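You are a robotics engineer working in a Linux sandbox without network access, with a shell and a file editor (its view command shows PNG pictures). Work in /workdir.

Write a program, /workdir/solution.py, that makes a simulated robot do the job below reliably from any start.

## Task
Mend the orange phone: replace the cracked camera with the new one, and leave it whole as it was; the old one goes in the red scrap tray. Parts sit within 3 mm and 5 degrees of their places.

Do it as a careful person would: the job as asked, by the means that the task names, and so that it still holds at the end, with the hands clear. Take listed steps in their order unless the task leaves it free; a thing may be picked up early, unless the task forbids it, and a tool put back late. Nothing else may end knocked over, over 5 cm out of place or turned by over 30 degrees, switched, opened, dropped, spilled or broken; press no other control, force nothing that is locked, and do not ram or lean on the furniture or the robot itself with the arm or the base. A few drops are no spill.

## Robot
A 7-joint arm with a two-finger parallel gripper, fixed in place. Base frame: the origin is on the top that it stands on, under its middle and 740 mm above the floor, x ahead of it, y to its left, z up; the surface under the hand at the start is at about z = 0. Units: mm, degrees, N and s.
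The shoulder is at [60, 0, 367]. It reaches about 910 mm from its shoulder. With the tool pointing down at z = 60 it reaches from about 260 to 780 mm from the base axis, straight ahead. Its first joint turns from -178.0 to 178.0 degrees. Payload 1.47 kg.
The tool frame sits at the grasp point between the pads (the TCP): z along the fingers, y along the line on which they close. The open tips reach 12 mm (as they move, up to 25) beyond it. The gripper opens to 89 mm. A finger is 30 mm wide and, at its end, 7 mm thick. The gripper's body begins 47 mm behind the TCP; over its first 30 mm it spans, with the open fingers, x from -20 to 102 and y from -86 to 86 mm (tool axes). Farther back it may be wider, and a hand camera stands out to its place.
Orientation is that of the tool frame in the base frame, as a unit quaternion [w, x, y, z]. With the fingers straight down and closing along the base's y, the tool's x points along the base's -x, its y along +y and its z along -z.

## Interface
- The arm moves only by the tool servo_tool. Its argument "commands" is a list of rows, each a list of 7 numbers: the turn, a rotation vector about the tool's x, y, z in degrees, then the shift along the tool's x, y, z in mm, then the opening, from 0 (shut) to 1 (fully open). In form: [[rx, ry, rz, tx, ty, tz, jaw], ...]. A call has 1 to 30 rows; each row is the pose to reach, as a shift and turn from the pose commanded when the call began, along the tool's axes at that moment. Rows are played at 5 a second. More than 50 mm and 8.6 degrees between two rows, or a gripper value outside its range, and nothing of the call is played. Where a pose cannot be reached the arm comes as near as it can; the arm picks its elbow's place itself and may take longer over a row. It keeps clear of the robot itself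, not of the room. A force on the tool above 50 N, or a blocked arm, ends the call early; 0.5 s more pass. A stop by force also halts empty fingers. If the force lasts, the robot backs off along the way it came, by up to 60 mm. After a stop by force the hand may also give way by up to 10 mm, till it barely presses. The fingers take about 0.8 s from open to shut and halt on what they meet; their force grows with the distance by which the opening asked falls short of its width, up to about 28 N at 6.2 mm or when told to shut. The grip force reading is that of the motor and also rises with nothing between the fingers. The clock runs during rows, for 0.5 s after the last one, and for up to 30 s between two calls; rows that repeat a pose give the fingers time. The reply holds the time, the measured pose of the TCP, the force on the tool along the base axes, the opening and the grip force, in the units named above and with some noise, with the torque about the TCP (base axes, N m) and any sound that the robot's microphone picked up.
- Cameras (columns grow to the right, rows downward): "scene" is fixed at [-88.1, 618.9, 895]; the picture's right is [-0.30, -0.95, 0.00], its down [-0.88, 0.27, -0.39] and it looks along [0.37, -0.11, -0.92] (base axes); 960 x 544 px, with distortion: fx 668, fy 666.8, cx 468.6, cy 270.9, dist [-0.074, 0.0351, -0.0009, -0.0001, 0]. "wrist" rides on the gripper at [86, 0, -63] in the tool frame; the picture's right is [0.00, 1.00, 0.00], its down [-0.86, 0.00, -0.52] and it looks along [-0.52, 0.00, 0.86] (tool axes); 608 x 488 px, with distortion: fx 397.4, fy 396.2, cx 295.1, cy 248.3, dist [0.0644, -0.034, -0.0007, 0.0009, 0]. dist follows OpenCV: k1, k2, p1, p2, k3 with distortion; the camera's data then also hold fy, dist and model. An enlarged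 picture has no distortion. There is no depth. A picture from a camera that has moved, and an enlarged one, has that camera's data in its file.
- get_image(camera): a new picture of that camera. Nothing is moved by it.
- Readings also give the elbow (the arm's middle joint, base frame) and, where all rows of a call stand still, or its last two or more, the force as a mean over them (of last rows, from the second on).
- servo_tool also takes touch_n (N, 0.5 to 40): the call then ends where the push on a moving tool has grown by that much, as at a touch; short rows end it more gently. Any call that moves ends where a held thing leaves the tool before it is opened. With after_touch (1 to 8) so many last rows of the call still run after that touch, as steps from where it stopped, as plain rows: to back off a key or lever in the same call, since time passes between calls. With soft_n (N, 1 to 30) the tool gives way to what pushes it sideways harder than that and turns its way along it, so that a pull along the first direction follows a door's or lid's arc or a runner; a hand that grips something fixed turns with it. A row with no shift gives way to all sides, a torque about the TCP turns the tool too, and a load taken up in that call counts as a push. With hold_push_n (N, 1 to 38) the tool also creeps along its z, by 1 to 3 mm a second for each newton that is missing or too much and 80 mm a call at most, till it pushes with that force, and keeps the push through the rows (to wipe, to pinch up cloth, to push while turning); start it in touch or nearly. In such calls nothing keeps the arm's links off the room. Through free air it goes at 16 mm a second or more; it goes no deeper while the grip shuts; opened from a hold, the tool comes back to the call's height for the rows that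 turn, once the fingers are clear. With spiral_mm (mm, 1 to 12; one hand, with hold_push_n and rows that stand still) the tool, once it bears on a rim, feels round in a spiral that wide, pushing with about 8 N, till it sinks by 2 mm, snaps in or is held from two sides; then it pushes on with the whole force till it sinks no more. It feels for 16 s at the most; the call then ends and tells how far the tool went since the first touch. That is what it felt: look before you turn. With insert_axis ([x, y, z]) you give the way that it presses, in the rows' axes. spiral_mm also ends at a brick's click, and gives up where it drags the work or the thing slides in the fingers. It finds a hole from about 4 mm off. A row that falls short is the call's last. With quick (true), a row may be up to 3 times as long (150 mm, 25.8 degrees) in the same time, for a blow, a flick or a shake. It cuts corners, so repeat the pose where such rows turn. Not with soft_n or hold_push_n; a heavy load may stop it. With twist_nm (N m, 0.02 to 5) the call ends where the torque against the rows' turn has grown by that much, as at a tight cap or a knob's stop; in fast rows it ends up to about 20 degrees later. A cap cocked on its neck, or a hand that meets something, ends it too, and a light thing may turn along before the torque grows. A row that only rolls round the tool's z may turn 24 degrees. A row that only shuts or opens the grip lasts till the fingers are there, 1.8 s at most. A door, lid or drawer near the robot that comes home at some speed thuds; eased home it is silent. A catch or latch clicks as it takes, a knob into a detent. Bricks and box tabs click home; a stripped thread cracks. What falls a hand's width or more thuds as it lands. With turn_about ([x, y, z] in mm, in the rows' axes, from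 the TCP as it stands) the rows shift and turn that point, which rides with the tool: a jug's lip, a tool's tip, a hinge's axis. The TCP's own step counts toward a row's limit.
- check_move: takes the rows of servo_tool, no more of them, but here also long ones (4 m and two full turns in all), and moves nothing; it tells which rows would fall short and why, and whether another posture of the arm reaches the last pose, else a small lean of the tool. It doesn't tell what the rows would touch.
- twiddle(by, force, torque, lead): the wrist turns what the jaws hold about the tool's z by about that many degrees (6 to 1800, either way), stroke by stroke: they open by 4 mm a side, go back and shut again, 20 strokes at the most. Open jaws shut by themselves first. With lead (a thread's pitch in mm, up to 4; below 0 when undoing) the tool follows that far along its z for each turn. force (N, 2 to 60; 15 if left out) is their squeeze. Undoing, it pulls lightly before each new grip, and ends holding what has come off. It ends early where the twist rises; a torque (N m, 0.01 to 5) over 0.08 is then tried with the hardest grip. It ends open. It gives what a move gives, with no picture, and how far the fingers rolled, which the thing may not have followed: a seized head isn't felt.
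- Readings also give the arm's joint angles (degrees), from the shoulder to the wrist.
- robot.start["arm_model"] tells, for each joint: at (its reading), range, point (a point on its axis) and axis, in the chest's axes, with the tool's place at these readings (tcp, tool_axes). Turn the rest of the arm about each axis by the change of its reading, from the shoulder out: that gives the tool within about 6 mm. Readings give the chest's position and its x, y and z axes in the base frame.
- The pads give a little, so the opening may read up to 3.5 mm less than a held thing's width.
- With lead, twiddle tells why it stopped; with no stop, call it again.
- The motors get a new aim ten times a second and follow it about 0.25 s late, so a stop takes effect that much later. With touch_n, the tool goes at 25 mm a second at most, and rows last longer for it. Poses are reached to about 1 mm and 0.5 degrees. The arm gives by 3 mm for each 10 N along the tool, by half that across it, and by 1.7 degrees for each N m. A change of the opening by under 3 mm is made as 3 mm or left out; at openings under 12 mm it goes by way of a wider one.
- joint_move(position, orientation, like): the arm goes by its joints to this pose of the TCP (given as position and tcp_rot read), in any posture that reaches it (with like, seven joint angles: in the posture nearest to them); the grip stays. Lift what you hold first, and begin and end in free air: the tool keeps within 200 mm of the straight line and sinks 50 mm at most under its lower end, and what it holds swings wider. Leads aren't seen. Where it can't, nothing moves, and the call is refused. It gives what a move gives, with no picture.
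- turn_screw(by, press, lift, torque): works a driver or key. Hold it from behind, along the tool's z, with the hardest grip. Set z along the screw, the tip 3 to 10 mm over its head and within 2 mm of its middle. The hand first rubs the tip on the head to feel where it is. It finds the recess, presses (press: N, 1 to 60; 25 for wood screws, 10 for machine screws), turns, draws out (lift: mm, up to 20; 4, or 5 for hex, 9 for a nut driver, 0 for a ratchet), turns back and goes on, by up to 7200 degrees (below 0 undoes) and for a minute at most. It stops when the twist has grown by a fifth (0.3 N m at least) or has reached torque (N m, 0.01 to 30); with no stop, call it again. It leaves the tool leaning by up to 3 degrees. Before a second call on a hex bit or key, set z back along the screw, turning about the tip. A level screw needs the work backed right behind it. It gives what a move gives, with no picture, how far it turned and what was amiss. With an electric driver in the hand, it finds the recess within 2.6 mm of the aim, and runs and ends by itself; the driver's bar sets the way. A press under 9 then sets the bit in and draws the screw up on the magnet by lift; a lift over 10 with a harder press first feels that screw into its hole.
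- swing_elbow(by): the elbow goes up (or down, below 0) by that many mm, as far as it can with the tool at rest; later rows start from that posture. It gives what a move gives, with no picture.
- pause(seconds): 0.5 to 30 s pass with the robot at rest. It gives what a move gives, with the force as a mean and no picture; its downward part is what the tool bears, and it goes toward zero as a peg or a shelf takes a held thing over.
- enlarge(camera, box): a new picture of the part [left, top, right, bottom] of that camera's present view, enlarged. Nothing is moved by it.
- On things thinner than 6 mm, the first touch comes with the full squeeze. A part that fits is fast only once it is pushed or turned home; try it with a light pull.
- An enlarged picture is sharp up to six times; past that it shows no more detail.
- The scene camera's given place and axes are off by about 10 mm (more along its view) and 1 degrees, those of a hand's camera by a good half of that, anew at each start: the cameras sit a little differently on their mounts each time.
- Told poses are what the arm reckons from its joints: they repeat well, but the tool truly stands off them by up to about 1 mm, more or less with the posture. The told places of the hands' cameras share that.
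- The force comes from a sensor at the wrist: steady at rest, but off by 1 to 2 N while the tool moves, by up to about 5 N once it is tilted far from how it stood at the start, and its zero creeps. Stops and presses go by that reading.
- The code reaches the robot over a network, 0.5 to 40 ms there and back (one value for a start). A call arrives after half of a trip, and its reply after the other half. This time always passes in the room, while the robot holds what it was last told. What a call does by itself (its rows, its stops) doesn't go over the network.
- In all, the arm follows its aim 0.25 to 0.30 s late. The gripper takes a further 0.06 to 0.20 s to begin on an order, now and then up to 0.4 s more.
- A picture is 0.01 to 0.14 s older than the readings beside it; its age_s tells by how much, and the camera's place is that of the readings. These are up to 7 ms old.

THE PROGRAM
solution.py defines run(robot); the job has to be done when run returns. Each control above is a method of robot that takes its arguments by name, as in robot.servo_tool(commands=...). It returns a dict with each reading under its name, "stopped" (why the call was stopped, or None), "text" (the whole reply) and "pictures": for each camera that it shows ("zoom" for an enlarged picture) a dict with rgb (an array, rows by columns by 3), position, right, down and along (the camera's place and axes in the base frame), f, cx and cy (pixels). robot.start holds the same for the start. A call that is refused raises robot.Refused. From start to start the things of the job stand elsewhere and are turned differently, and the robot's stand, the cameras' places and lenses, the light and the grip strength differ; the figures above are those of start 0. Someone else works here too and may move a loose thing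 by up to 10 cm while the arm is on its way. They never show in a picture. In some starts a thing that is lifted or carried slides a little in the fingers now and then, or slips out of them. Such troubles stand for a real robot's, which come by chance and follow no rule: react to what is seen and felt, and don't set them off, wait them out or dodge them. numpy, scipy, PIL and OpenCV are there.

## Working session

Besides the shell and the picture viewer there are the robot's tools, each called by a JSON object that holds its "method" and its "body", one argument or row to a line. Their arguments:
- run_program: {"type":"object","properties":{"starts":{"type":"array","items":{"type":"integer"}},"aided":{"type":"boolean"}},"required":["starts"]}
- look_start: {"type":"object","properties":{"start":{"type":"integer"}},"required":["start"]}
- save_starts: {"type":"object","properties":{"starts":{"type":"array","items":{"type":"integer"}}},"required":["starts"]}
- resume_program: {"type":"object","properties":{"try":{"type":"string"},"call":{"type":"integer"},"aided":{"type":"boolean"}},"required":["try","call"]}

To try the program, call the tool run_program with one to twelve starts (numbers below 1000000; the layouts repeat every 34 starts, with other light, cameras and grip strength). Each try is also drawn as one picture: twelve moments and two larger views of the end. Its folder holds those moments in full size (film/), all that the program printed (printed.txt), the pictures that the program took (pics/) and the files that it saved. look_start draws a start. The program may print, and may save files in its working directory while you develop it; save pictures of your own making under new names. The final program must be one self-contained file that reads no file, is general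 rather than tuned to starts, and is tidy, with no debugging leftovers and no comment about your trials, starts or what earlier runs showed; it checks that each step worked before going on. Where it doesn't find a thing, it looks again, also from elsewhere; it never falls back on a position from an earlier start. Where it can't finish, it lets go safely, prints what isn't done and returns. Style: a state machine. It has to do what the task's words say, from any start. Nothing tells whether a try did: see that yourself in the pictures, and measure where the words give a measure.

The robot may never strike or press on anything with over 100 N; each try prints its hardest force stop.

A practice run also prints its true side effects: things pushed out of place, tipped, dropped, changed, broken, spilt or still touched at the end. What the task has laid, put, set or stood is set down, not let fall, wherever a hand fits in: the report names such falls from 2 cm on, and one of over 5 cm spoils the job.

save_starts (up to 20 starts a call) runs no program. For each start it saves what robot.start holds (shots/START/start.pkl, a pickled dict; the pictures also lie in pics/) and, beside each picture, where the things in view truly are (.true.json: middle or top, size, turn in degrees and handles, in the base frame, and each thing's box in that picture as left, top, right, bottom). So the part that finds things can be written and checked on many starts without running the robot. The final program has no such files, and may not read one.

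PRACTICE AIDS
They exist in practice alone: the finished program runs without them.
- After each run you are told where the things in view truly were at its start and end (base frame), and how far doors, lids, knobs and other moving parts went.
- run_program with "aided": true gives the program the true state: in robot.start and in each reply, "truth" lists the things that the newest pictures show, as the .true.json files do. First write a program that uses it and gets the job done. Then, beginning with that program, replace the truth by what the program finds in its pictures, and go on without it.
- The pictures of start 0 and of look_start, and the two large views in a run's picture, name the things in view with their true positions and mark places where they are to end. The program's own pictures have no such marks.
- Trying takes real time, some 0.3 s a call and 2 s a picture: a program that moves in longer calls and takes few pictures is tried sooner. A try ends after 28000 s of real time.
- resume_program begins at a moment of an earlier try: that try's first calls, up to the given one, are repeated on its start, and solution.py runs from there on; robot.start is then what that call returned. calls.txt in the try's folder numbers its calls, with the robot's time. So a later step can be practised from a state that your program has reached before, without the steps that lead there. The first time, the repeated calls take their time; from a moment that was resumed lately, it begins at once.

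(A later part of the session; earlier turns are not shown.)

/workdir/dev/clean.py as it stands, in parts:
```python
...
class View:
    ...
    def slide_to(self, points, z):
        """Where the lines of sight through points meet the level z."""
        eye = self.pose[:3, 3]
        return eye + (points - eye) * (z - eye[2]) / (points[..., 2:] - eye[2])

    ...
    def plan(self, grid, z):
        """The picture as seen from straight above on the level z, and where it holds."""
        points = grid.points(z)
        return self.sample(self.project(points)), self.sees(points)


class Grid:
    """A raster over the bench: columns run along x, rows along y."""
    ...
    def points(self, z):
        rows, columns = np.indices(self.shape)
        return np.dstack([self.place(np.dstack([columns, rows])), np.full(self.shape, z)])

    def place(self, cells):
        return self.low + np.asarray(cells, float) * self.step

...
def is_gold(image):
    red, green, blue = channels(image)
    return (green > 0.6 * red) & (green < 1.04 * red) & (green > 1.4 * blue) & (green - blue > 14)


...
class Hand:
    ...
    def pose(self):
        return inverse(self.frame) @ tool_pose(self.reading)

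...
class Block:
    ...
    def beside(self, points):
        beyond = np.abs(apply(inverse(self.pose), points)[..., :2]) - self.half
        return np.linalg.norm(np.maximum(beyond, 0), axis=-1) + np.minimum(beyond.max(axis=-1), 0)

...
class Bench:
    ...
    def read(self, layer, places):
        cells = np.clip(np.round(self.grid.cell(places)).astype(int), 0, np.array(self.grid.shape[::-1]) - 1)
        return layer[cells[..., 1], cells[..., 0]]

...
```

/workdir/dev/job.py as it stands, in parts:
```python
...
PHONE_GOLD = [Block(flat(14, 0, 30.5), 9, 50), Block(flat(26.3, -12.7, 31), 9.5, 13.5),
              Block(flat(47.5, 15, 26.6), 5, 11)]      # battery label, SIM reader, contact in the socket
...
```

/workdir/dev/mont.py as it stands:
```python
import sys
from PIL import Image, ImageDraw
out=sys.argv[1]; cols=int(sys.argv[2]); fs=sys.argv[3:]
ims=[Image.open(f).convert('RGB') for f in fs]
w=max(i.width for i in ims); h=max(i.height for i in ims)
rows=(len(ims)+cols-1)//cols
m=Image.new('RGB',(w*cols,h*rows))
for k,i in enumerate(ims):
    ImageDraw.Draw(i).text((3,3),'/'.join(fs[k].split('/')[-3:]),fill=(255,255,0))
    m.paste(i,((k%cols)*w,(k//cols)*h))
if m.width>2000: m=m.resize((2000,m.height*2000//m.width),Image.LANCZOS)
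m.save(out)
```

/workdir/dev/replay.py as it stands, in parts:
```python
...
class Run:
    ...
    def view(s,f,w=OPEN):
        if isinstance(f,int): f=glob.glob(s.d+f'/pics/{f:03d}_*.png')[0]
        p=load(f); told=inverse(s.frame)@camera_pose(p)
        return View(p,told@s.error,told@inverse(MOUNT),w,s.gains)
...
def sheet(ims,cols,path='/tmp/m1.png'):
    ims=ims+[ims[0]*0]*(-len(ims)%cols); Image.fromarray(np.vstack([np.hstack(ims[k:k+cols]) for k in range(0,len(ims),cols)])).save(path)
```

{"method": "run_program", "body": {
  "starts": [16,35,37,39,44,45,48,52],
  "aided": true
}}

```text
start 16: the program ran to its end; ended at 755 s after 555 calls; force stops 1, the hardest at 54 N; side effects: none; picture: runs/059_start16/film.png
truly, at the start (base frame, mm): rear shell middle [523.0, 141.0, 30.0], turned -135.0 degrees; new camera middle [701.0, 209.0, 2.0], turned 119.0 degrees; bumper case middle [523.0, 141.0, 31.0], turned -135.0 degrees; red scrap tray top [443.0, 286.0, 4.0], turned -2.0 degrees; scrap tray middle [443.0, 286.0, 8.0], turned -2.0 degrees; repair leaflet middle [655.0, -106.0, 133.0], turned -142.0 degrees; round cell middle [223.0, -110.0, 35.0], turned -135.0 degrees; round cell middle [259.0, -146.0, 35.0], turned -85.0 degrees; round cell middle [193.0, -139.0, 35.0], turned -35.0 degrees; round cell middle [230.0, -176.0, 35.0], turned 15.0 degrees
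truly, at the end (base frame, mm): opened chassis middle [523.0, 141.0, 23.0], turned -135.0 degrees; customer board middle [550.0, 115.0, 26.0], turned -135.0 degrees; lower board middle [489.0, 175.0, 26.0], turned -135.0 degrees; fitted battery middle [516.0, 149.0, 28.0], turned -135.0 degrees; lens bracket middle [533.0, 47.0, 4.0], turned 171.0 degrees; top shield middle [493.0, -13.0, 7.0], turned -135.0 degrees; speaker box middle [489.0, 175.0, 29.0], turned -135.0 degrees; rear shell middle [365.0, -4.0, 7.0], turned -135.0 degrees; new camera middle [568.0, 117.0, 30.0], turned 133.0 degrees; second camera middle [557.0, 107.0, 29.0], turned -135.0 degrees; chip can middle [550.0, 131.0, 29.0], turned -135.0 degrees; sim reader middle [584.0, 203.0, 2.0], turned 60.0 degrees; bumper case middle [424.0, 57.0, 8.0], turned -135.0 degrees; cracked camera middle [444.0, 279.0, 6.0], turned -135.0 degrees; red scrap tray top [444.0, 286.0, 4.0], turned -2.0 degrees; scrap tray middle [444.0, 286.0, 8.0], turned -2.0 degrees
drop top shield [ 54.5 -44.1] [ 84.8 -42.6   3.9] top 16.0 yaw -22.8 tilt 11
drop lens bracket [ 51.2 -33.2] [ 56.5 -61.2   6.7] top 18.0 yaw -29.9 tilt 12
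212 drag_clear the fingers have no room round the lens bracket
240 pick_up the lens bracket slipped
drop cracked camera [-6.1 22.3] [-8.2 18.9 30.7] top 37.0 yaw 6.1 tilt 0
drop new camera [62.9 94.7] [62.2 91.9 -1.2] top 5.0 yaw -104.9 tilt 0
drop lens bracket [ 53.4 -30.9] [ 72.2 -62.4   0.6] top 8.0 yaw -53.9 tilt 177
523 pick_up the fingers missed the lens bracket
555 pick_up the lens bracket slipped
debug stop
calls 555 t 754.8 real 622

start 35: the program ran to its end; ended at 440 s after 333 calls; force stops 0; side effects: none; picture: runs/059_start35/film.png
truly, at the start (base frame, mm): opened chassis middle [520.0, -220.0, 23.0], turned -180.0 degrees; rear shell middle [520.0, -220.0, 30.0], turned -180.0 degrees; new camera middle [495.0, -96.0, 2.0], turned 107.0 degrees; bumper case middle [520.0, -220.0, 31.0], turned -180.0 degrees; red scrap tray top [626.0, -317.0, 4.0], turned -126.0 degrees
truly, at the end (base frame, mm): opened chassis middle [520.0, -220.0, 23.0], turned 180.0 degrees; customer board middle [520.0, -257.0, 26.0], turned -180.0 degrees; lower board middle [520.0, -172.0, 26.0], turned 180.0 degrees; fitted battery middle [520.0, -209.0, 28.0], turned 180.0 degrees; top shield middle [389.0, -310.0, 7.0], turned 180.0 degrees; speaker box middle [520.0, -172.0, 29.0], turned 180.0 degrees; rear shell middle [304.0, -209.0, 7.0], turned -180.0 degrees; new camera middle [495.0, -96.0, 2.0], turned 107.0 degrees; second camera middle [519.0, -268.0, 29.0], turned -180.0 degrees; third camera middle [505.0, -268.0, 29.0], turned -180.0 degrees; chip can middle [531.0, -246.0, 29.0], turned -180.0 degrees; sim reader middle [508.0, -246.0, 29.0], turned -180.0 degrees; bumper case middle [389.0, -210.0, 8.0], turned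 180.0 degrees; cracked camera middle [584.0, -282.0, 2.0], turned -96.0 degrees; red scrap tray top [626.0, -317.0, 4.0], turned -126.0 degrees; scrap tray middle [626.0, -317.0, 8.0], turned -126.0 degrees
drop top shield [38.  -2.2] [34.  -2.8 32. ] top 42.0 yaw 8.1 tilt 9
drop lens bracket [ 55.6 -58.5] [ 58.  -62.6  10. ] top 18.0 yaw -2.0 tilt 12
drop cracked camera [71.8 60.5] [62.8 64.2  1.8] top 5.0 yaw 84.0 tilt 0
288 drag_clear the fingers have no room round the cracked camera
303 drag_clear the fingers have no room round the cracked camera
318 drag_clear the fingers have no room round the cracked camera
333 drag_clear the fingers have no room round the cracked camera
debug stop
calls 333 t 440.1 real 366

start 37: the program ran to its end; ended at 415 s after 319 calls; force stops 0; side effects: none; picture: runs/059_start37/film.png
truly, at the start (base frame, mm): rear shell middle [488.0, 106.0, 30.0], turned -135.0 degrees; new camera middle [436.0, 2.0, 4.0], turned -103.0 degrees; bumper case middle [488.0, 106.0, 31.0], turned -135.0 degrees; red scrap tray top [594.0, 18.0, 4.0], turned -123.0 degrees; contact plate middle [274.0, -245.0, 19.0], turned -133.0 degrees; repair leaflet middle [685.0, -119.0, 133.0], turned -135.0 degrees; round cell middle [224.0, -182.0, 35.0], turned -85.0 degrees; round cell middle [194.0, -211.0, 35.0], turned 15.0 degrees; charger board middle [192.0, -327.0, 19.0], turned -137.0 degrees; power bank leaflet middle [264.0, -540.0, 133.0], turned -135.0 degrees; round cell middle [165.0, -241.0, 35.0], turned 115.0 degrees; round cell middle [187.0, -145.0, 35.0], turned -135.0 degrees; scrap tray middle [594.0, 18.0, 8.0], turned -123.0 degrees
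truly, at the end (base frame, mm): opened chassis middle [488.0, 106.0, 23.0], turned -135.0 degrees; customer board middle [514.0, 80.0, 26.0], turned -135.0 degrees; lower board middle [454.0, 140.0, 26.0], turned -135.0 degrees; fitted battery middle [480.0, 113.0, 28.0], turned -135.0 degrees; top shield middle [460.0, -50.0, 7.0], turned -135.0 degrees; speaker box middle [454.0, 140.0, 29.0], turned -135.0 degrees; rear shell middle [607.0, 168.0, 5.0], turned -135.0 degrees; second camera middle [522.0, 71.0, 29.0], turned -135.0 degrees; third camera middle [512.0, 61.0, 29.0], turned -135.0 degrees; chip can middle [514.0, 96.0, 29.0], turned -135.0 degrees; sim reader middle [498.0, 79.0, 29.0], turned -135.0 degrees; cracked camera middle [558.0, 52.0, 7.0], turned -139.0 degrees; red scrap tray top [594.0, 18.0, 4.0], turned -123.0 degrees; scrap tray middle [594.0, 18.0, 8.0], turned -123.0 degrees; repair leaflet middle [685.0, -119.0, 133.0], turned -135.0 degrees
drop top shield [39.8 -6.5] [ 38.1 -11.8  31.1] top 44.0 yaw -6.1 tilt 15
drop lens bracket [ 58.  -97.9] [ 59.3 -96.8   4.5] top 8.0 yaw -1.1 tilt 2
drop cracked camera [85.5 13.7] [88.6 11.4  7.2] top 13.0 yaw -4.1 tilt 90
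274 drag_clear the fingers have no room round the cracked camera
289 drag_clear the fingers have no room round the cracked camera
304 drag_clear the fingers have no room round the cracked camera
319 drag_clear the fingers have no room round the cracked camera
debug stop
calls 319 t 415.3 real 335

start 39: the program ran to its end; ended at 578 s after 471 calls; force stops 0; side effects: none; picture: runs/059_start39/film.png
truly, at the start (base frame, mm): opened chassis middle [559.0, 177.0, 23.0], turned -135.0 degrees; rear shell middle [559.0, 177.0, 30.0], turned -135.0 degrees; new camera middle [632.0, 242.0, 2.0], turned -48.0 degrees; bumper case middle [559.0, 177.0, 31.0], turned -135.0 degrees; red scrap tray top [463.0, 298.0, 4.0], turned -66.0 degrees; scrap tray middle [463.0, 298.0, 8.0], turned -66.0 degrees
truly, at the end (base frame, mm): opened chassis middle [559.0, 177.0, 23.0], turned -135.0 degrees; customer board middle [585.0, 150.0, 26.0], turned -135.0 degrees; lower board middle [525.0, 211.0, 26.0], turned -135.0 degrees; fitted battery middle [551.0, 184.0, 28.0], turned -135.0 degrees; lens bracket middle [489.0, -35.0, 5.0], turned -135.0 degrees; top shield middle [531.0, 21.0, 7.0], turned -135.0 degrees; speaker box middle [525.0, 211.0, 29.0], turned -135.0 degrees; rear shell middle [399.0, 33.0, 7.0], turned -135.0 degrees; new camera middle [562.0, 175.0, 34.0], turned -48.0 degrees; second camera middle [593.0, 142.0, 29.0], turned -135.0 degrees; third camera middle [583.0, 132.0, 29.0], turned -135.0 degrees; chip can middle [585.0, 167.0, 29.0], turned -135.0 degrees; sim reader middle [568.0, 150.0, 29.0], turned -135.0 degrees; bumper case middle [460.0, 93.0, 8.0], turned -135.0 degrees; cracked camera middle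 [456.0, 297.0, 6.0], turned -45.0 degrees; red scrap tray top [463.0, 298.0, 4.0], turned -66.0 degrees
drop top shield [38.4 -2.1] [38.4 -3.7 32.4] top 42.0 yaw 1.1 tilt 8
drop lens bracket [ 56.9 -64.4] [ 56.2 -62.2   9.6] top 18.0 yaw -1.9 tilt 12
drop cracked camera [-25.6  13. ] [-27.2  12.7  33.6] top 37.0 yaw 0.1 tilt 0
drop new camera [2.  0.6] [ 3.   0.7 33.2] top 37.0 yaw 87.1 tilt 0
387 fetch the new camera does not show
415 fetch the new camera does not show
446 fetch the new camera does not show
471 fetch the new camera does not show
debug stop
calls 471 t 578.0 real 463

start 44: the program ran to its end; ended at 962 s after 765 calls; force stops 0; side effects: none; picture: runs/059_start44/film.png
truly, at the start (base frame, mm): opened chassis middle [559.0, 177.0, 23.0], turned -135.0 degrees; rear shell middle [559.0, 177.0, 30.0], turned -135.0 degrees; new camera middle [456.0, 242.0, 2.0], turned -83.0 degrees; bumper case middle [559.0, 177.0, 31.0], turned -135.0 degrees; red scrap tray top [666.0, 211.0, 4.0], turned -135.0 degrees
truly, at the end (base frame, mm): opened chassis middle [559.0, 177.0, 23.0], turned -135.0 degrees; rear shell middle [559.0, 177.0, 30.0], turned -135.0 degrees; bumper case middle [559.0, 177.0, 31.0], turned -135.0 degrees; cracked camera middle [650.0, 206.0, 6.0], turned -134.0 degrees; red scrap tray top [666.0, 211.0, 4.0], turned -135.0 degrees; scrap tray middle [666.0, 211.0, 8.0], turned -135.0 degrees; repair leaflet middle [804.0, -3.0, 133.0], turned -135.0 degrees
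drop top shield [37.   0.1] [37.8 -0.3 30.3] top 36.0 yaw 2.1 tilt 1
drop lens bracket [  61.5 -104.4] [  61.3 -104.5    5.5] top 8.0 yaw -2.9 tilt 0
drop cracked camera [45.8 84.4] [43.9 85.1  6.3] top 9.0 yaw 1.1 tilt 0
drop new camera [28.8  9. ] [32.9  8.6 33.1] top 39.0 yaw 52.1 tilt 27
drop lens bracket [48.6 -3.5] [48.5  0.2 31.4] top 34.0 yaw 3.1 tilt 0
drop top shield [ 60.7 -60. ] [ 84.5 -41.5   8.4] top 16.0 yaw -21.9 tilt 13
calls 765 t 961.6 real 749

start 45: the program ran to its end; ended at 869 s after 673 calls; force stops 0; side effects: none; picture: runs/059_start45/film.png
truly, at the start (base frame, mm): opened chassis middle [417.0, 106.0, 23.0], turned -135.0 degrees; rear shell middle [417.0, 106.0, 30.0], turned -135.0 degrees; new camera middle [566.0, 45.0, 2.0], turned -32.0 degrees; bumper case middle [417.0, 106.0, 31.0], turned -135.0 degrees; red scrap tray top [544.0, 213.0, 4.0], turned -126.0 degrees; scrap tray middle [544.0, 213.0, 8.0], turned -126.0 degrees
truly, at the end (base frame, mm): 
drop top shield [ 71.9 -85.1] [ 70.  -86.1   7.4] top 15.0 yaw -0.0 tilt 6
drop lens bracket [ 48.7 -72.3] [ 28.7 -70.4  10.1] top 19.0 yaw 5.9 tilt 167
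drop cracked camera [44.1 30. ] [59.4 70.2  2. ] top 5.0 yaw 42.9 tilt 0
drop new camera [138.1  58.1] [138.8  57.5   2.1] top 5.0 yaw 102.9 tilt 0
488 pick_up the lens bracket is not where it was
570 fetch the lens bracket does not show
638 pick_up the lens bracket is not where it was
673 pick_up the lens bracket is not where it was
debug stop
calls 673 t 869.5 real 682

start 48: the program ran to its end; ended at 808 s after 584 calls; force stops 0; side effects: none; picture: runs/059_start48/film.png
truly, at the start (base frame, mm): opened chassis middle [453.0, 71.0, 23.0], turned -135.0 degrees; rear shell middle [453.0, 71.0, 30.0], turned -135.0 degrees; new camera middle [425.0, 176.0, 2.0], turned 52.0 degrees; bumper case middle [453.0, 71.0, 31.0], turned -135.0 degrees; red scrap tray top [594.0, 134.0, 4.0], turned -135.0 degrees; repair leaflet middle [571.0, -162.0, 133.0], turned -132.0 degrees; contact plate middle [238.0, -281.0, 19.0], turned -133.0 degrees; round cell middle [189.0, -217.0, 35.0], turned -85.0 degrees; round cell middle [159.0, -247.0, 35.0], turned 15.0 degrees; round cell middle [129.0, -277.0, 35.0], turned 115.0 degrees
truly, at the end (base frame, mm): rear shell middle [294.0, -75.0, 7.0], turned -135.0 degrees; bumper case middle [354.0, -14.0, 8.0], turned -135.0 degrees; cracked camera middle [587.0, 138.0, 6.0], turned 45.0 degrees; red scrap tray top [593.0, 134.0, 4.0], turned -135.0 degrees; scrap tray middle [593.0, 134.0, 8.0], turned -135.0 degrees; repair leaflet middle [571.0, -162.0, 133.0], turned -132.0 degrees
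drop top shield [ 56.8 -49.5] [ 53.9 -53.1  17.9] top 33.0 yaw -0.0 tilt 25
drop lens bracket [ 71.8 -92.9] [ 73.6 -94.2   4.1] top 8.0 yaw 1.0 tilt 2
drop cracked camera [49.4 22.2] [49.  26.6 27.9] top 34.0 yaw -1.0 tilt 26
drop new camera [-33.3  37.4] [-32.9  36.5  14.1] top 17.0 yaw -177.0 tilt 0
386 lay_aside something lies under the new camera
drop lens bracket [ 59.1 -55.8] [ 95.6 -44.2   3. ] top 6.0 yaw -13.0 tilt 180
519 drag_clear the lens bracket was not felt
546 pick_up the fingers missed the lens bracket
584 drag_clear the lens bracket was not felt
debug stop
calls 584 t 807.5 real 593

start 52: the program ran to its end; ended at 443 s after 331 calls; force stops 0; side effects: none; picture: runs/059_start52/film.png
truly, at the start (base frame, mm): opened chassis middle [220.0, 520.0, 23.0], turned -90.0 degrees; rear shell middle [220.0, 520.0, 30.0], turned -90.0 degrees; new camera middle [100.0, 463.0, 2.0], turned 91.0 degrees; bumper case middle [220.0, 520.0, 31.0], turned -90.0 degrees; red scrap tray top [290.0, 642.0, 4.0], turned -127.0 degrees; scrap tray middle [290.0, 642.0, 8.0], turned -127.0 degrees
truly, at the end (base frame, mm): opened chassis middle [220.0, 520.0, 23.0], turned -90.0 degrees; customer board middle [257.0, 520.0, 26.0], turned -90.0 degrees; lower board middle [172.0, 520.0, 26.0], turned -90.0 degrees; fitted battery middle [209.0, 520.0, 28.0], turned -90.0 degrees; lens bracket middle [85.0, 520.0, 3.0], turned -90.0 degrees; top shield middle [316.0, 351.0, 7.0], turned -90.0 degrees; speaker box middle [172.0, 520.0, 29.0], turned -90.0 degrees; rear shell middle [210.0, 304.0, 7.0], turned -90.0 degrees; new camera middle [100.0, 463.0, 2.0], turned 91.0 degrees; second camera middle [268.0, 520.0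, 29.0], turned -90.0 degrees; third camera middle [268.0, 506.0, 29.0], turned -90.0 degrees; chip can middle [245.0, 532.0, 29.0], turned -90.0 degrees; sim reader middle [246.0, 508.0, 29.0], turned -90.0 degrees; bumper case middle [211.0, 390.0, 8.0], turned -90.0 degrees; cracked camera middle [279.0, 580.0, 7.0], turned -105.0 degrees; red scrap tray top [290.0, 642.0, 4.0], turned -127.0 degrees
drop top shield [ 61.  -58.2] [ 48.  -67.2  11.5] top 21.0 yaw 19.0 tilt 11
drop lens bracket [8.4 0.3] [ 7.9 -1.1 34.7] top 38.0 yaw -0.0 tilt 0
drop cracked camera [57.5 48. ] [58.9 58.8  6.5] top 13.0 yaw -15.1 tilt 90
285 pick_up a finger met something beside the cracked camera
301 drag_clear the fingers have no room round the cracked camera
316 drag_clear the fingers have no room round the cracked camera
331 drag_clear the fingers have no room round the cracked camera
debug stop
calls 331 t 443.4 real 397
```

```bash
cd /workdir; for s in 35 37 52 39; do echo == $s; tail -n 22 runs/059_start$s/log.txt | cut -c1-220; ls runs/059_start$s/pics | tail -n 8 | grep png; done
```

```text
== 35
    survey 297 tray [ 96.8 106.8  14.6   0.    0.   54. ]
fetch cracked camera call 297 t 390.1
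    inspect_camera 303 [62.3 64.   4.4] -> [62.4 64.   4.4  0.   0.  83.8] up truth [63.  64.4  2.1] top 5.0 yaw 84.1 tilt 0
pick_up cracked camera call 303 t 395.1
drag_clear cracked camera call 303 t 395.1
!! 303 the fingers have no room round the cracked camera
recover cracked camera call 303 t 395.1
    jig [ 0.1  0.2 -0.   0. ] [   4.   31.  -29.  119.   26.   35. -133.]
    survey 312 tray [ 96.9 107.2  14.7   0.    0.   54. ]
fetch cracked camera call 312 t 413.2
    inspect_camera 318 [62.4 64.   4.4] -> [62.6 63.8  2.8  0.   0.  83.9] up truth [62.9 64.2  2.1] top 5.0 yaw 84.1 tilt 0
pick_up cracked camera call 318 t 418.1
drag_clear cracked camera call 318 t 418.1
!! 318 the fingers have no room round the cracked camera
recover cracked camera call 318 t 418.1
    jig [-0.1 -0.2  0.3 -0. ] [   6.   32.  -31.  119.   27.   36. -133.]
    survey 327 tray [ 96.6 107.   14.6   0.    0.   53.9]
fetch cracked camera call 327 t 435.3
    inspect_camera 333 [62.6 63.8  2.8] -> [62.3 64.2  4.4  0.   0.  83.8] up truth [63.  64.4  1.8] top 5.0 yaw 84.1 tilt 0
pick_up cracked camera call 333 t 440.1
drag_clear cracked camera call 333 t 440.1
!! 333 the fingers have no room round the cracked camera
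365_wrist.png
369_wrist.png
372_zoom.png
375_zoom.png
== 37
    survey 283 tray [136.5  15.2  16.   -0.   -0.   12.3]
fetch cracked camera call 283 t 372.7
    inspect_camera 289 [88.3 11.6  4.4] -> [88.1 11.6  4.4  0.   0.  84. ] leaning truth [88.5 11.8  7.1] top 13.0 yaw -4.0 tilt 90
pick_up cracked camera call 289 t 377.9
drag_clear cracked camera call 289 t 377.9
!! 289 the fingers have no room round the cracked camera
recover cracked camera call 289 t 377.9
    jig [-0.1  0.3 -0.2  0. ] [  46.   21.  -29.  135.   21.   28. -136.]
    survey 298 tray [136.9  15.6  16.1  -0.   -0.   12.5]
fetch cracked camera call 298 t 391.7
    inspect_camera 304 [88.1 11.6  4.4] -> [87.9 11.3  4.4  0.   0.  85. ] leaning truth [88.5 11.5  7.3] top 13.0 yaw -4.1 tilt 90
pick_up cracked camera call 304 t 396.9
drag_clear cracked camera call 304 t 396.9
!! 304 the fingers have no room round the cracked camera
recover cracked camera call 304 t 396.9
    jig [ 0.2 -0.1  0.2  0. ] [  47.   21.  -30.  135.   23.   28. -137.]
    survey 313 tray [137.9  14.3  15.7   0.   -0.   12.6]
fetch cracked camera call 313 t 410.1
    inspect_camera 319 [87.9 11.3  4.4] -> [88.1 11.4  4.4  0.   0.  79.8] leaning truth [88.3 11.5  7.1] top 13.0 yaw -4.1 tilt 90
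pick_up cracked camera call 319 t 415.3
drag_clear cracked camera call 319 t 415.3
!! 319 the fingers have no room round the cracked camera
350_wrist.png
354_wrist.png
357_zoom.png
360_zoom.png
== 52
    survey 295 tray [ 70.  121.5  16.1   0.   -0.  -37.4]
fetch cracked camera call 295 t 378.4
    inspect_camera 301 [58.5 60.5  4.4] -> [ 58.5  60.4   4.4   0.    0.  -13.5] leaning truth [59.  58.7  6.3] top 13.0 yaw -15.1 tilt 90
pick_up cracked camera call 301 t 383.2
drag_clear cracked camera call 301 t 383.2
!! 301 the fingers have no room round the cracked camera
recover cracked camera call 301 t 383.2
    jig [ 0.  -0.1 -0.3 -0. ] [ 103.   37.  -32.  110.   29.   41. -126.]
    survey 310 tray [ 72.3 124.3  15.8  -0.   -0.  -36.8]
fetch cracked camera call 310 t 417.3
    inspect_camera 316 [58.5 60.4  4.4] -> [ 58.3  60.6   4.4   0.    0.  -14.9] leaning truth [59.  58.8  6.6] top 13.0 yaw -15.1 tilt 90
pick_up cracked camera call 316 t 422.1
drag_clear cracked camera call 316 t 422.1
!! 316 the fingers have no room round the cracked camera
recover cracked camera call 316 t 422.1
    jig [-0.1  0.   0.1  0. ] [ 105.   38.  -34.  110.   31.   41. -127.]
    survey 325 tray [ 70.  121.2  16.2   0.   -0.  -37.3]
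fetch cracked camera call 325 t 438.6
    inspect_camera 331 [58.3 60.6  4.4] -> [ 58.6  60.6   4.4   0.    0.  -14.7] leaning truth [59.1 58.8  6.5] top 13.0 yaw -15.1 tilt 90
pick_up cracked camera call 331 t 443.4
drag_clear cracked camera call 331 t 443.4
!! 331 the fingers have no room round the cracked camera
363_wrist.png
366_wrist.png
369_zoom.png
372_zoom.png
== 39
    survey 396 tray [-153.4   18.9   15.5   -0.    -0.    69.3]
fetch new camera call 396 t 503.7
    jig [ 0.2 -0.2  0.2 -0. ] [  63.   42.  -46.  113.   44.   45. -143.]
    inspect_camera 407 [-2.   0.9 34.3] -> None up truth [ 3.2  0.6 33.3] top 37.0 yaw 87.1 tilt 0
    jig [-0.2  0.3 -0.2  0. ] [  66.   43.  -49.  112.   46.   46. -145.]
!! 415 the new camera does not show
recover new camera call 415 t 521.4
    jig [ 0.   0.  -0.1 -0. ] [  70.   47.  -54.  112.   52.   49. -148.]
    survey 424 tray [-153.8   19.6   15.8   -0.     0.    69.4]
fetch new camera call 424 t 532.2
    jig [-0.  -0.   0.2 -0. ] [  70.   47.  -54.  112.   52.   50. -148.]
    inspect_camera 435 [-2.6  0.7 34.3] -> None up truth [ 3.4  0.3 33.3] top 37.0 yaw 87.1 tilt 0
    jig [ 0.1 -0.1 -0.   0. ] [  70.   48.  -55.  112.   53.   50. -149.]
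    inspect_camera 446 [-2.8  0.5 34.3] -> None up truth [ 3.4  0.5 33.4] top 37.0 yaw 87.1 tilt 0
!! 446 the new camera does not show
recover new camera call 446 t 552.2
    jig [-0.1  0.2 -0.1  0. ] [  73.   52.  -60.  111.   58.   54. -151.]
    survey 455 tray [-153.7   19.2   15.9   -0.     0.    69.4]
fetch new camera call 455 t 562.6
    jig [ 0.1 -0.2  0.2 -0. ] [  74.   52.  -60.  111.   58.   54. -151.]
    jig [-0.2  0.2  0.   0. ] [  74.   52.  -60.  111.   58.   54. -151.]
!! 471 the new camera does not show
514_zoom.png
515_zoom.png
516_zoom.png
519_wrist.png
```

```bash
cd /workdir; ls runs/059_start39/pics | grep png | tail -n 30 | tr '\n' ' '; python3 dev/mont.py /tmp/m.png 3 runs/059_start35/pics/369_wrist.png runs/059_start35/pics/372_zoom.png runs/059_start37/pics/354_wrist.png runs/059_start37/pics/357_zoom.png runs/059_start52/pics/366_wrist.png runs/059_start52/pics/372_zoom.png
```

```text
458_zoom.png 461_wrist.png 465_wrist.png 467_wrist.png 470_wrist.png 473_zoom.png 474_zoom.png 475_zoom.png 476_zoom.png 479_wrist.png 482_zoom.png 484_zoom.png 485_zoom.png 486_zoom.png 487_zoom.png 490_wrist.png 493_zoom.png 497_wrist.png 499_wrist.png 502_wrist.png 505_zoom.png 506_zoom.png 507_zoom.png 508_zoom.png 511_wrist.png 513_zoom.png 514_zoom.png 515_zoom.png 516_zoom.png 519_wrist.png 
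```

View /tmp/m.png

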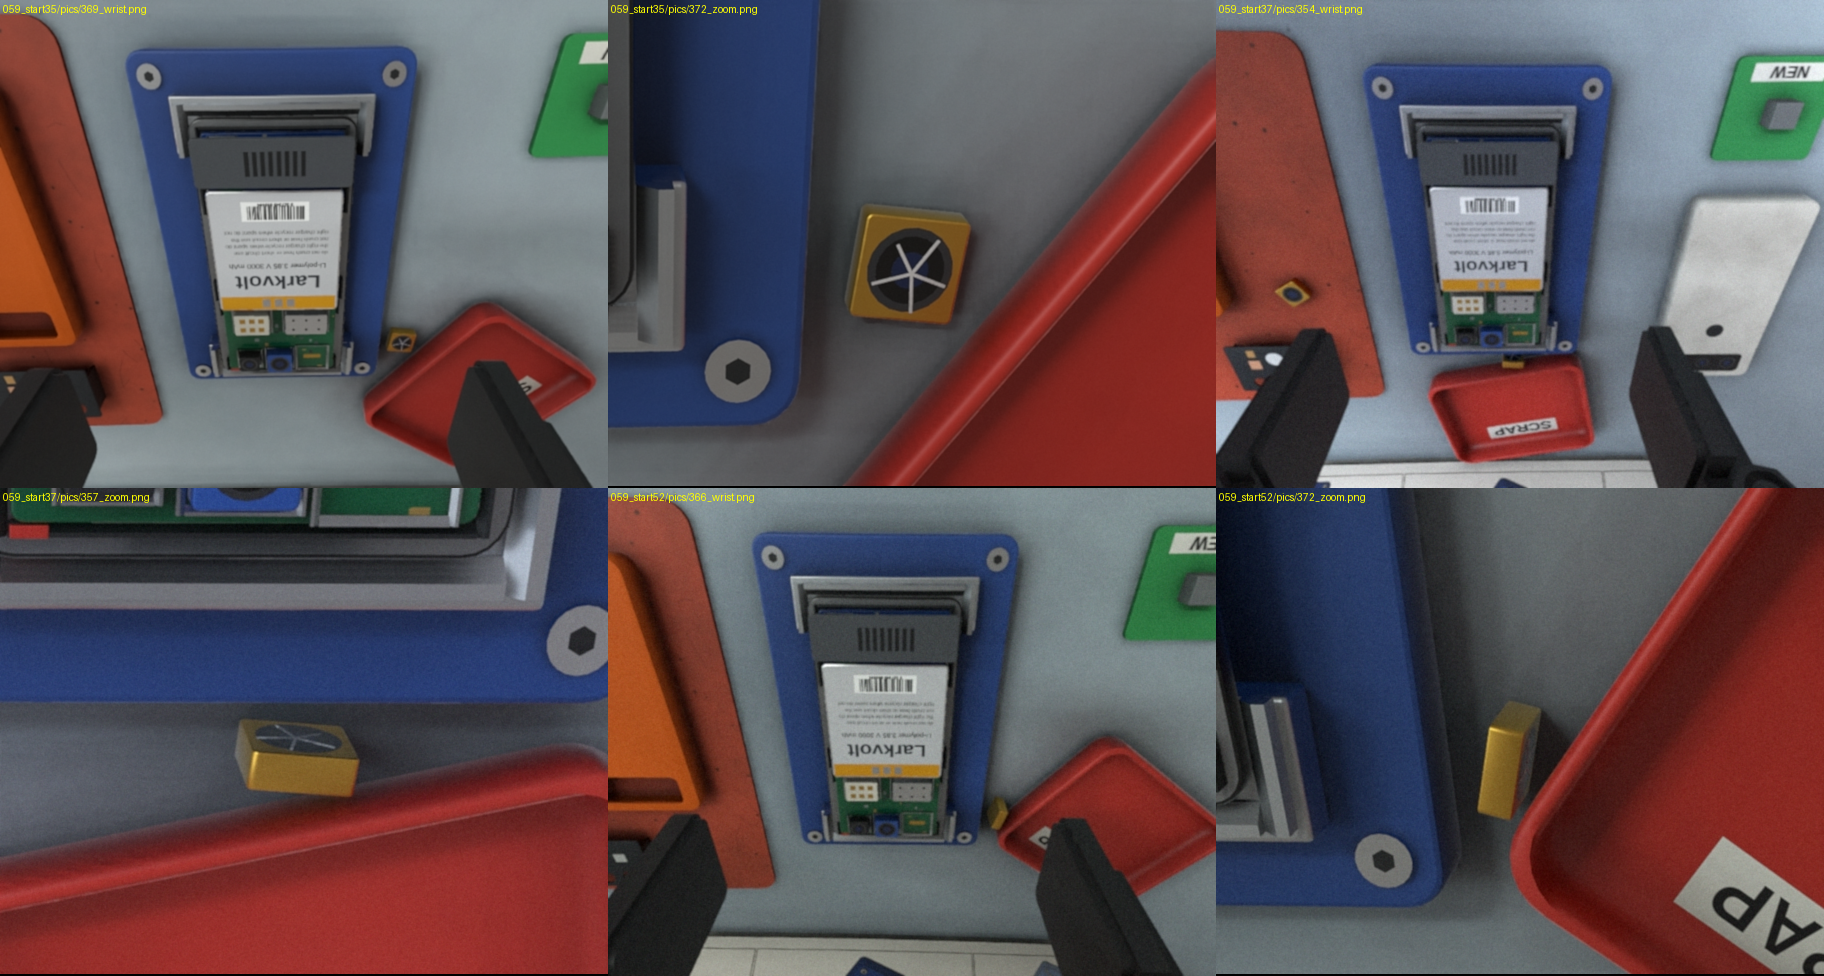

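```bash
cd /workdir; cat dev/replay.py; grep -n "enlarge\|get_image" runs/059_start39/calls.txt | tail -n 32 | head -20 | cut -c1-120;  python3 dev/mont.py /tmp/m.png 3 runs/059_start39/pics/{473,474,475,476,482,493}_zoom.png
```

```text
import sys, glob, json, pickle, os
exec(''.join(open(f'/workdir/dev/{n}.py').read() for n in ('core','vis','hand','bench','job')))
from PIL import Image
np.set_printoptions(suppress=True,linewidth=170,precision=2)
def load(path):
    p=json.load(open(path[:-4]+'.json')); p['rgb']=np.array(Image.open(path).convert('RGB')); return p
def six(T): return np.r_[T[:3,3],turn_of(T)]
_s=pickle.load(open('/workdir/shots/0/start.pkl','rb'))
MOUNT=inverse(tool_pose(_s))@camera_pose(_s['pictures']['wrist'])
class Run:
    def __init__(s,d,verbose=False):
        s.d=f'/workdir/runs/{d}'; s.files=sorted(glob.glob(s.d+'/pics/*.png'))
        s.frame=np.eye(4); s.error=np.eye(4); s.gains=np.ones(3)
        f=[x for x in s.files if not os.path.basename(x).startswith('000')]
        p=load(f[0]); phone=spot_phone(View(p,camera_pose(p)),Grid((-900,-900),(900,900),3.0))
        s.frame=flat(*phone[:2,3],0,yaw_of(phone))
        grid=Grid.around((-40,0),170,2.0)
        s.gains=BENCH_COLOUR/bench_colour(*s.view(f[1]).plan(grid,0))
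        phone=spot_phone(s.view(f[2]),grid); s.frame=s.frame@flat(*phone[:2,3],0,yaw_of(phone))
        s.calfiles=f[3:9]; s.frame0=s.frame
        s.views=[s.view(x) for x in f[3:9]]
        e,j,share=calibrate(s.views); s.error=e; s.frame=s.frame@j; s.share=share
        if verbose: print(d,'error',six(e),'jig',six(j),'share',round(share,2))
    def view(s,f,w=OPEN):
        if isinstance(f,int): f=glob.glob(s.d+f'/pics/{f:03d}_*.png')[0]
        p=load(f); told=inverse(s.frame)@camera_pose(p)
        return View(p,told@s.error,told@inverse(MOUNT),w,s.gains)
def draw(view,shape,pose,size=(608,488),r=2):
    im=np.clip(view.rgb,0,255).astype(np.uint8); im=cv2.resize(im,None,fx=2,fy=2)
    pts=apply(pose,shape.edges(apply(inverse(pose),view.pose[:3,3]))); px=view.project(pts)
    for p,s in zip(px,view.sees(pts)): cv2.circle(im,tuple(np.round(p*2+0.5).astype(int).tolist()),r,(0,255,0) if s else (255,0,255),-1)
    return cv2.resize(im,size,interpolation=cv2.INTER_AREA)
def sheet(ims,cols,path='/tmp/m1.png'):
    ims=ims+[ims[0]*0]*(-len(ims)%cols); Image.fromarray(np.vstack([np.hstack(ims[k:k+cols]) for k in range(0,len(ims),cols)])).save(path)
410:410 516.1 s enlarge
411:411 516.2 s enlarge
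412:412 516.2 s enlarge
415:415 521.4 s get_image
419:419 525.6 s get_image
421:421 527.6 s get_image
424:424 532.2 s get_image
426:426 534.8 s enlarge
427:427 534.8 s enlarge
428:428 534.9 s enlarge
429:429 534.9 s enlarge
432:432 540.0 s get_image
435:435 542.5 s enlarge
437:437 544.5 s enlarge
438:438 544.5 s enlarge
439:439 544.6 s enlarge
440:440 544.6 s enlarge
443:443 549.7 s get_image
446:446 552.2 s enlarge
450:450 555.9 s get_image
```

View /tmp/m.png

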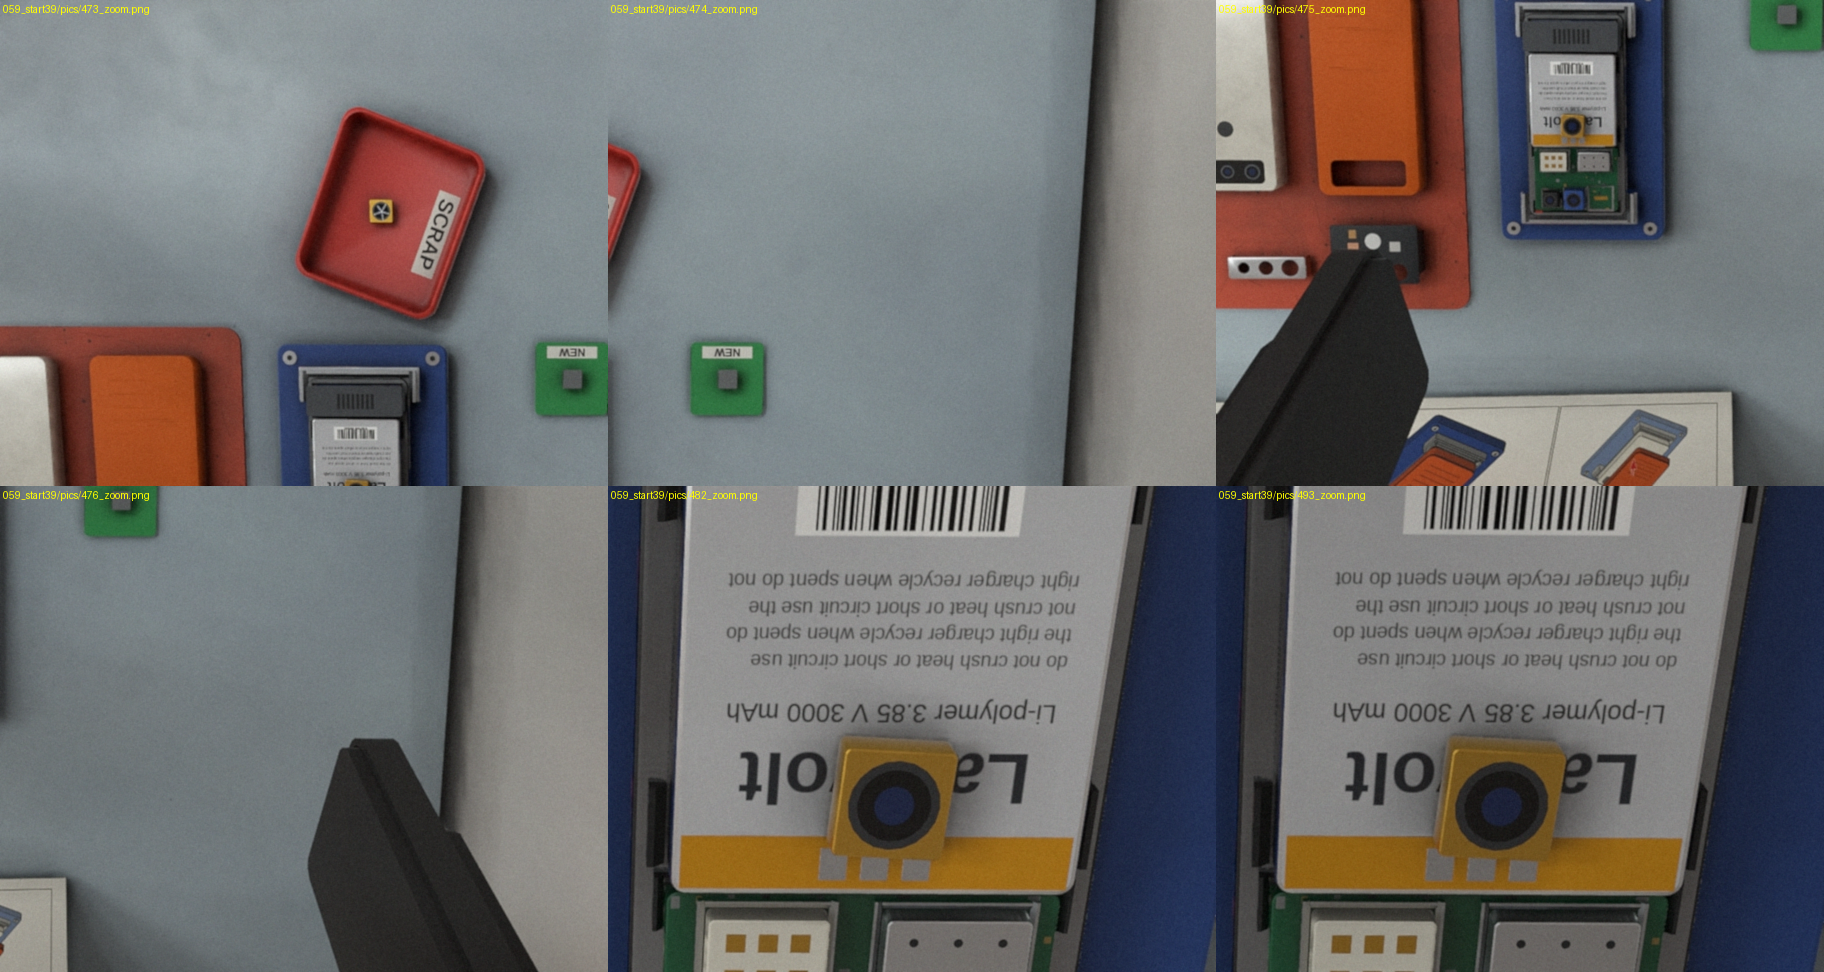

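```bash
cd /workdir; cat > /tmp/a.py <<'EOF'
exec(open('/workdir/dev/replay.py').read())
r=Run('059_start39',True)
v=r.view(482)
ims=[]
g=Grid((-10,-35),(65,35),0.125)
for z in (31.3,):
    im,valid=v.plan(g,z); ims.append(im.clip(0,255).astype(np.uint8))
    gold=is_gold(cv2.GaussianBlur(im,(0,0),0.9))
    m=np.dstack([gold*255]*3).astype(np.uint8)
    for b in PHONE_GOLD: m[...,2]=np.where(b.beside(v.slide_to(g.points(z),b.pose[2,3]))<0,128,m[...,2])
    ims.append(m)
    print(g.place([0,0]), g.place([np.nonzero(gold[100])[0].min(),0]), g.place([np.nonzero(gold[100])[0].max(),0]))
sheet(ims,2)
EOF
python3 /tmp/a.py
```

```text
059_start39 error [ 4.05 -3.69  0.05 -0.19  0.29 -0.21] jig [-1.42  5.64  0.    0.    0.    0.16] share 0.89
[-10. -35.] [  8.5 -35. ] [ 14.88 -35.  ]
```

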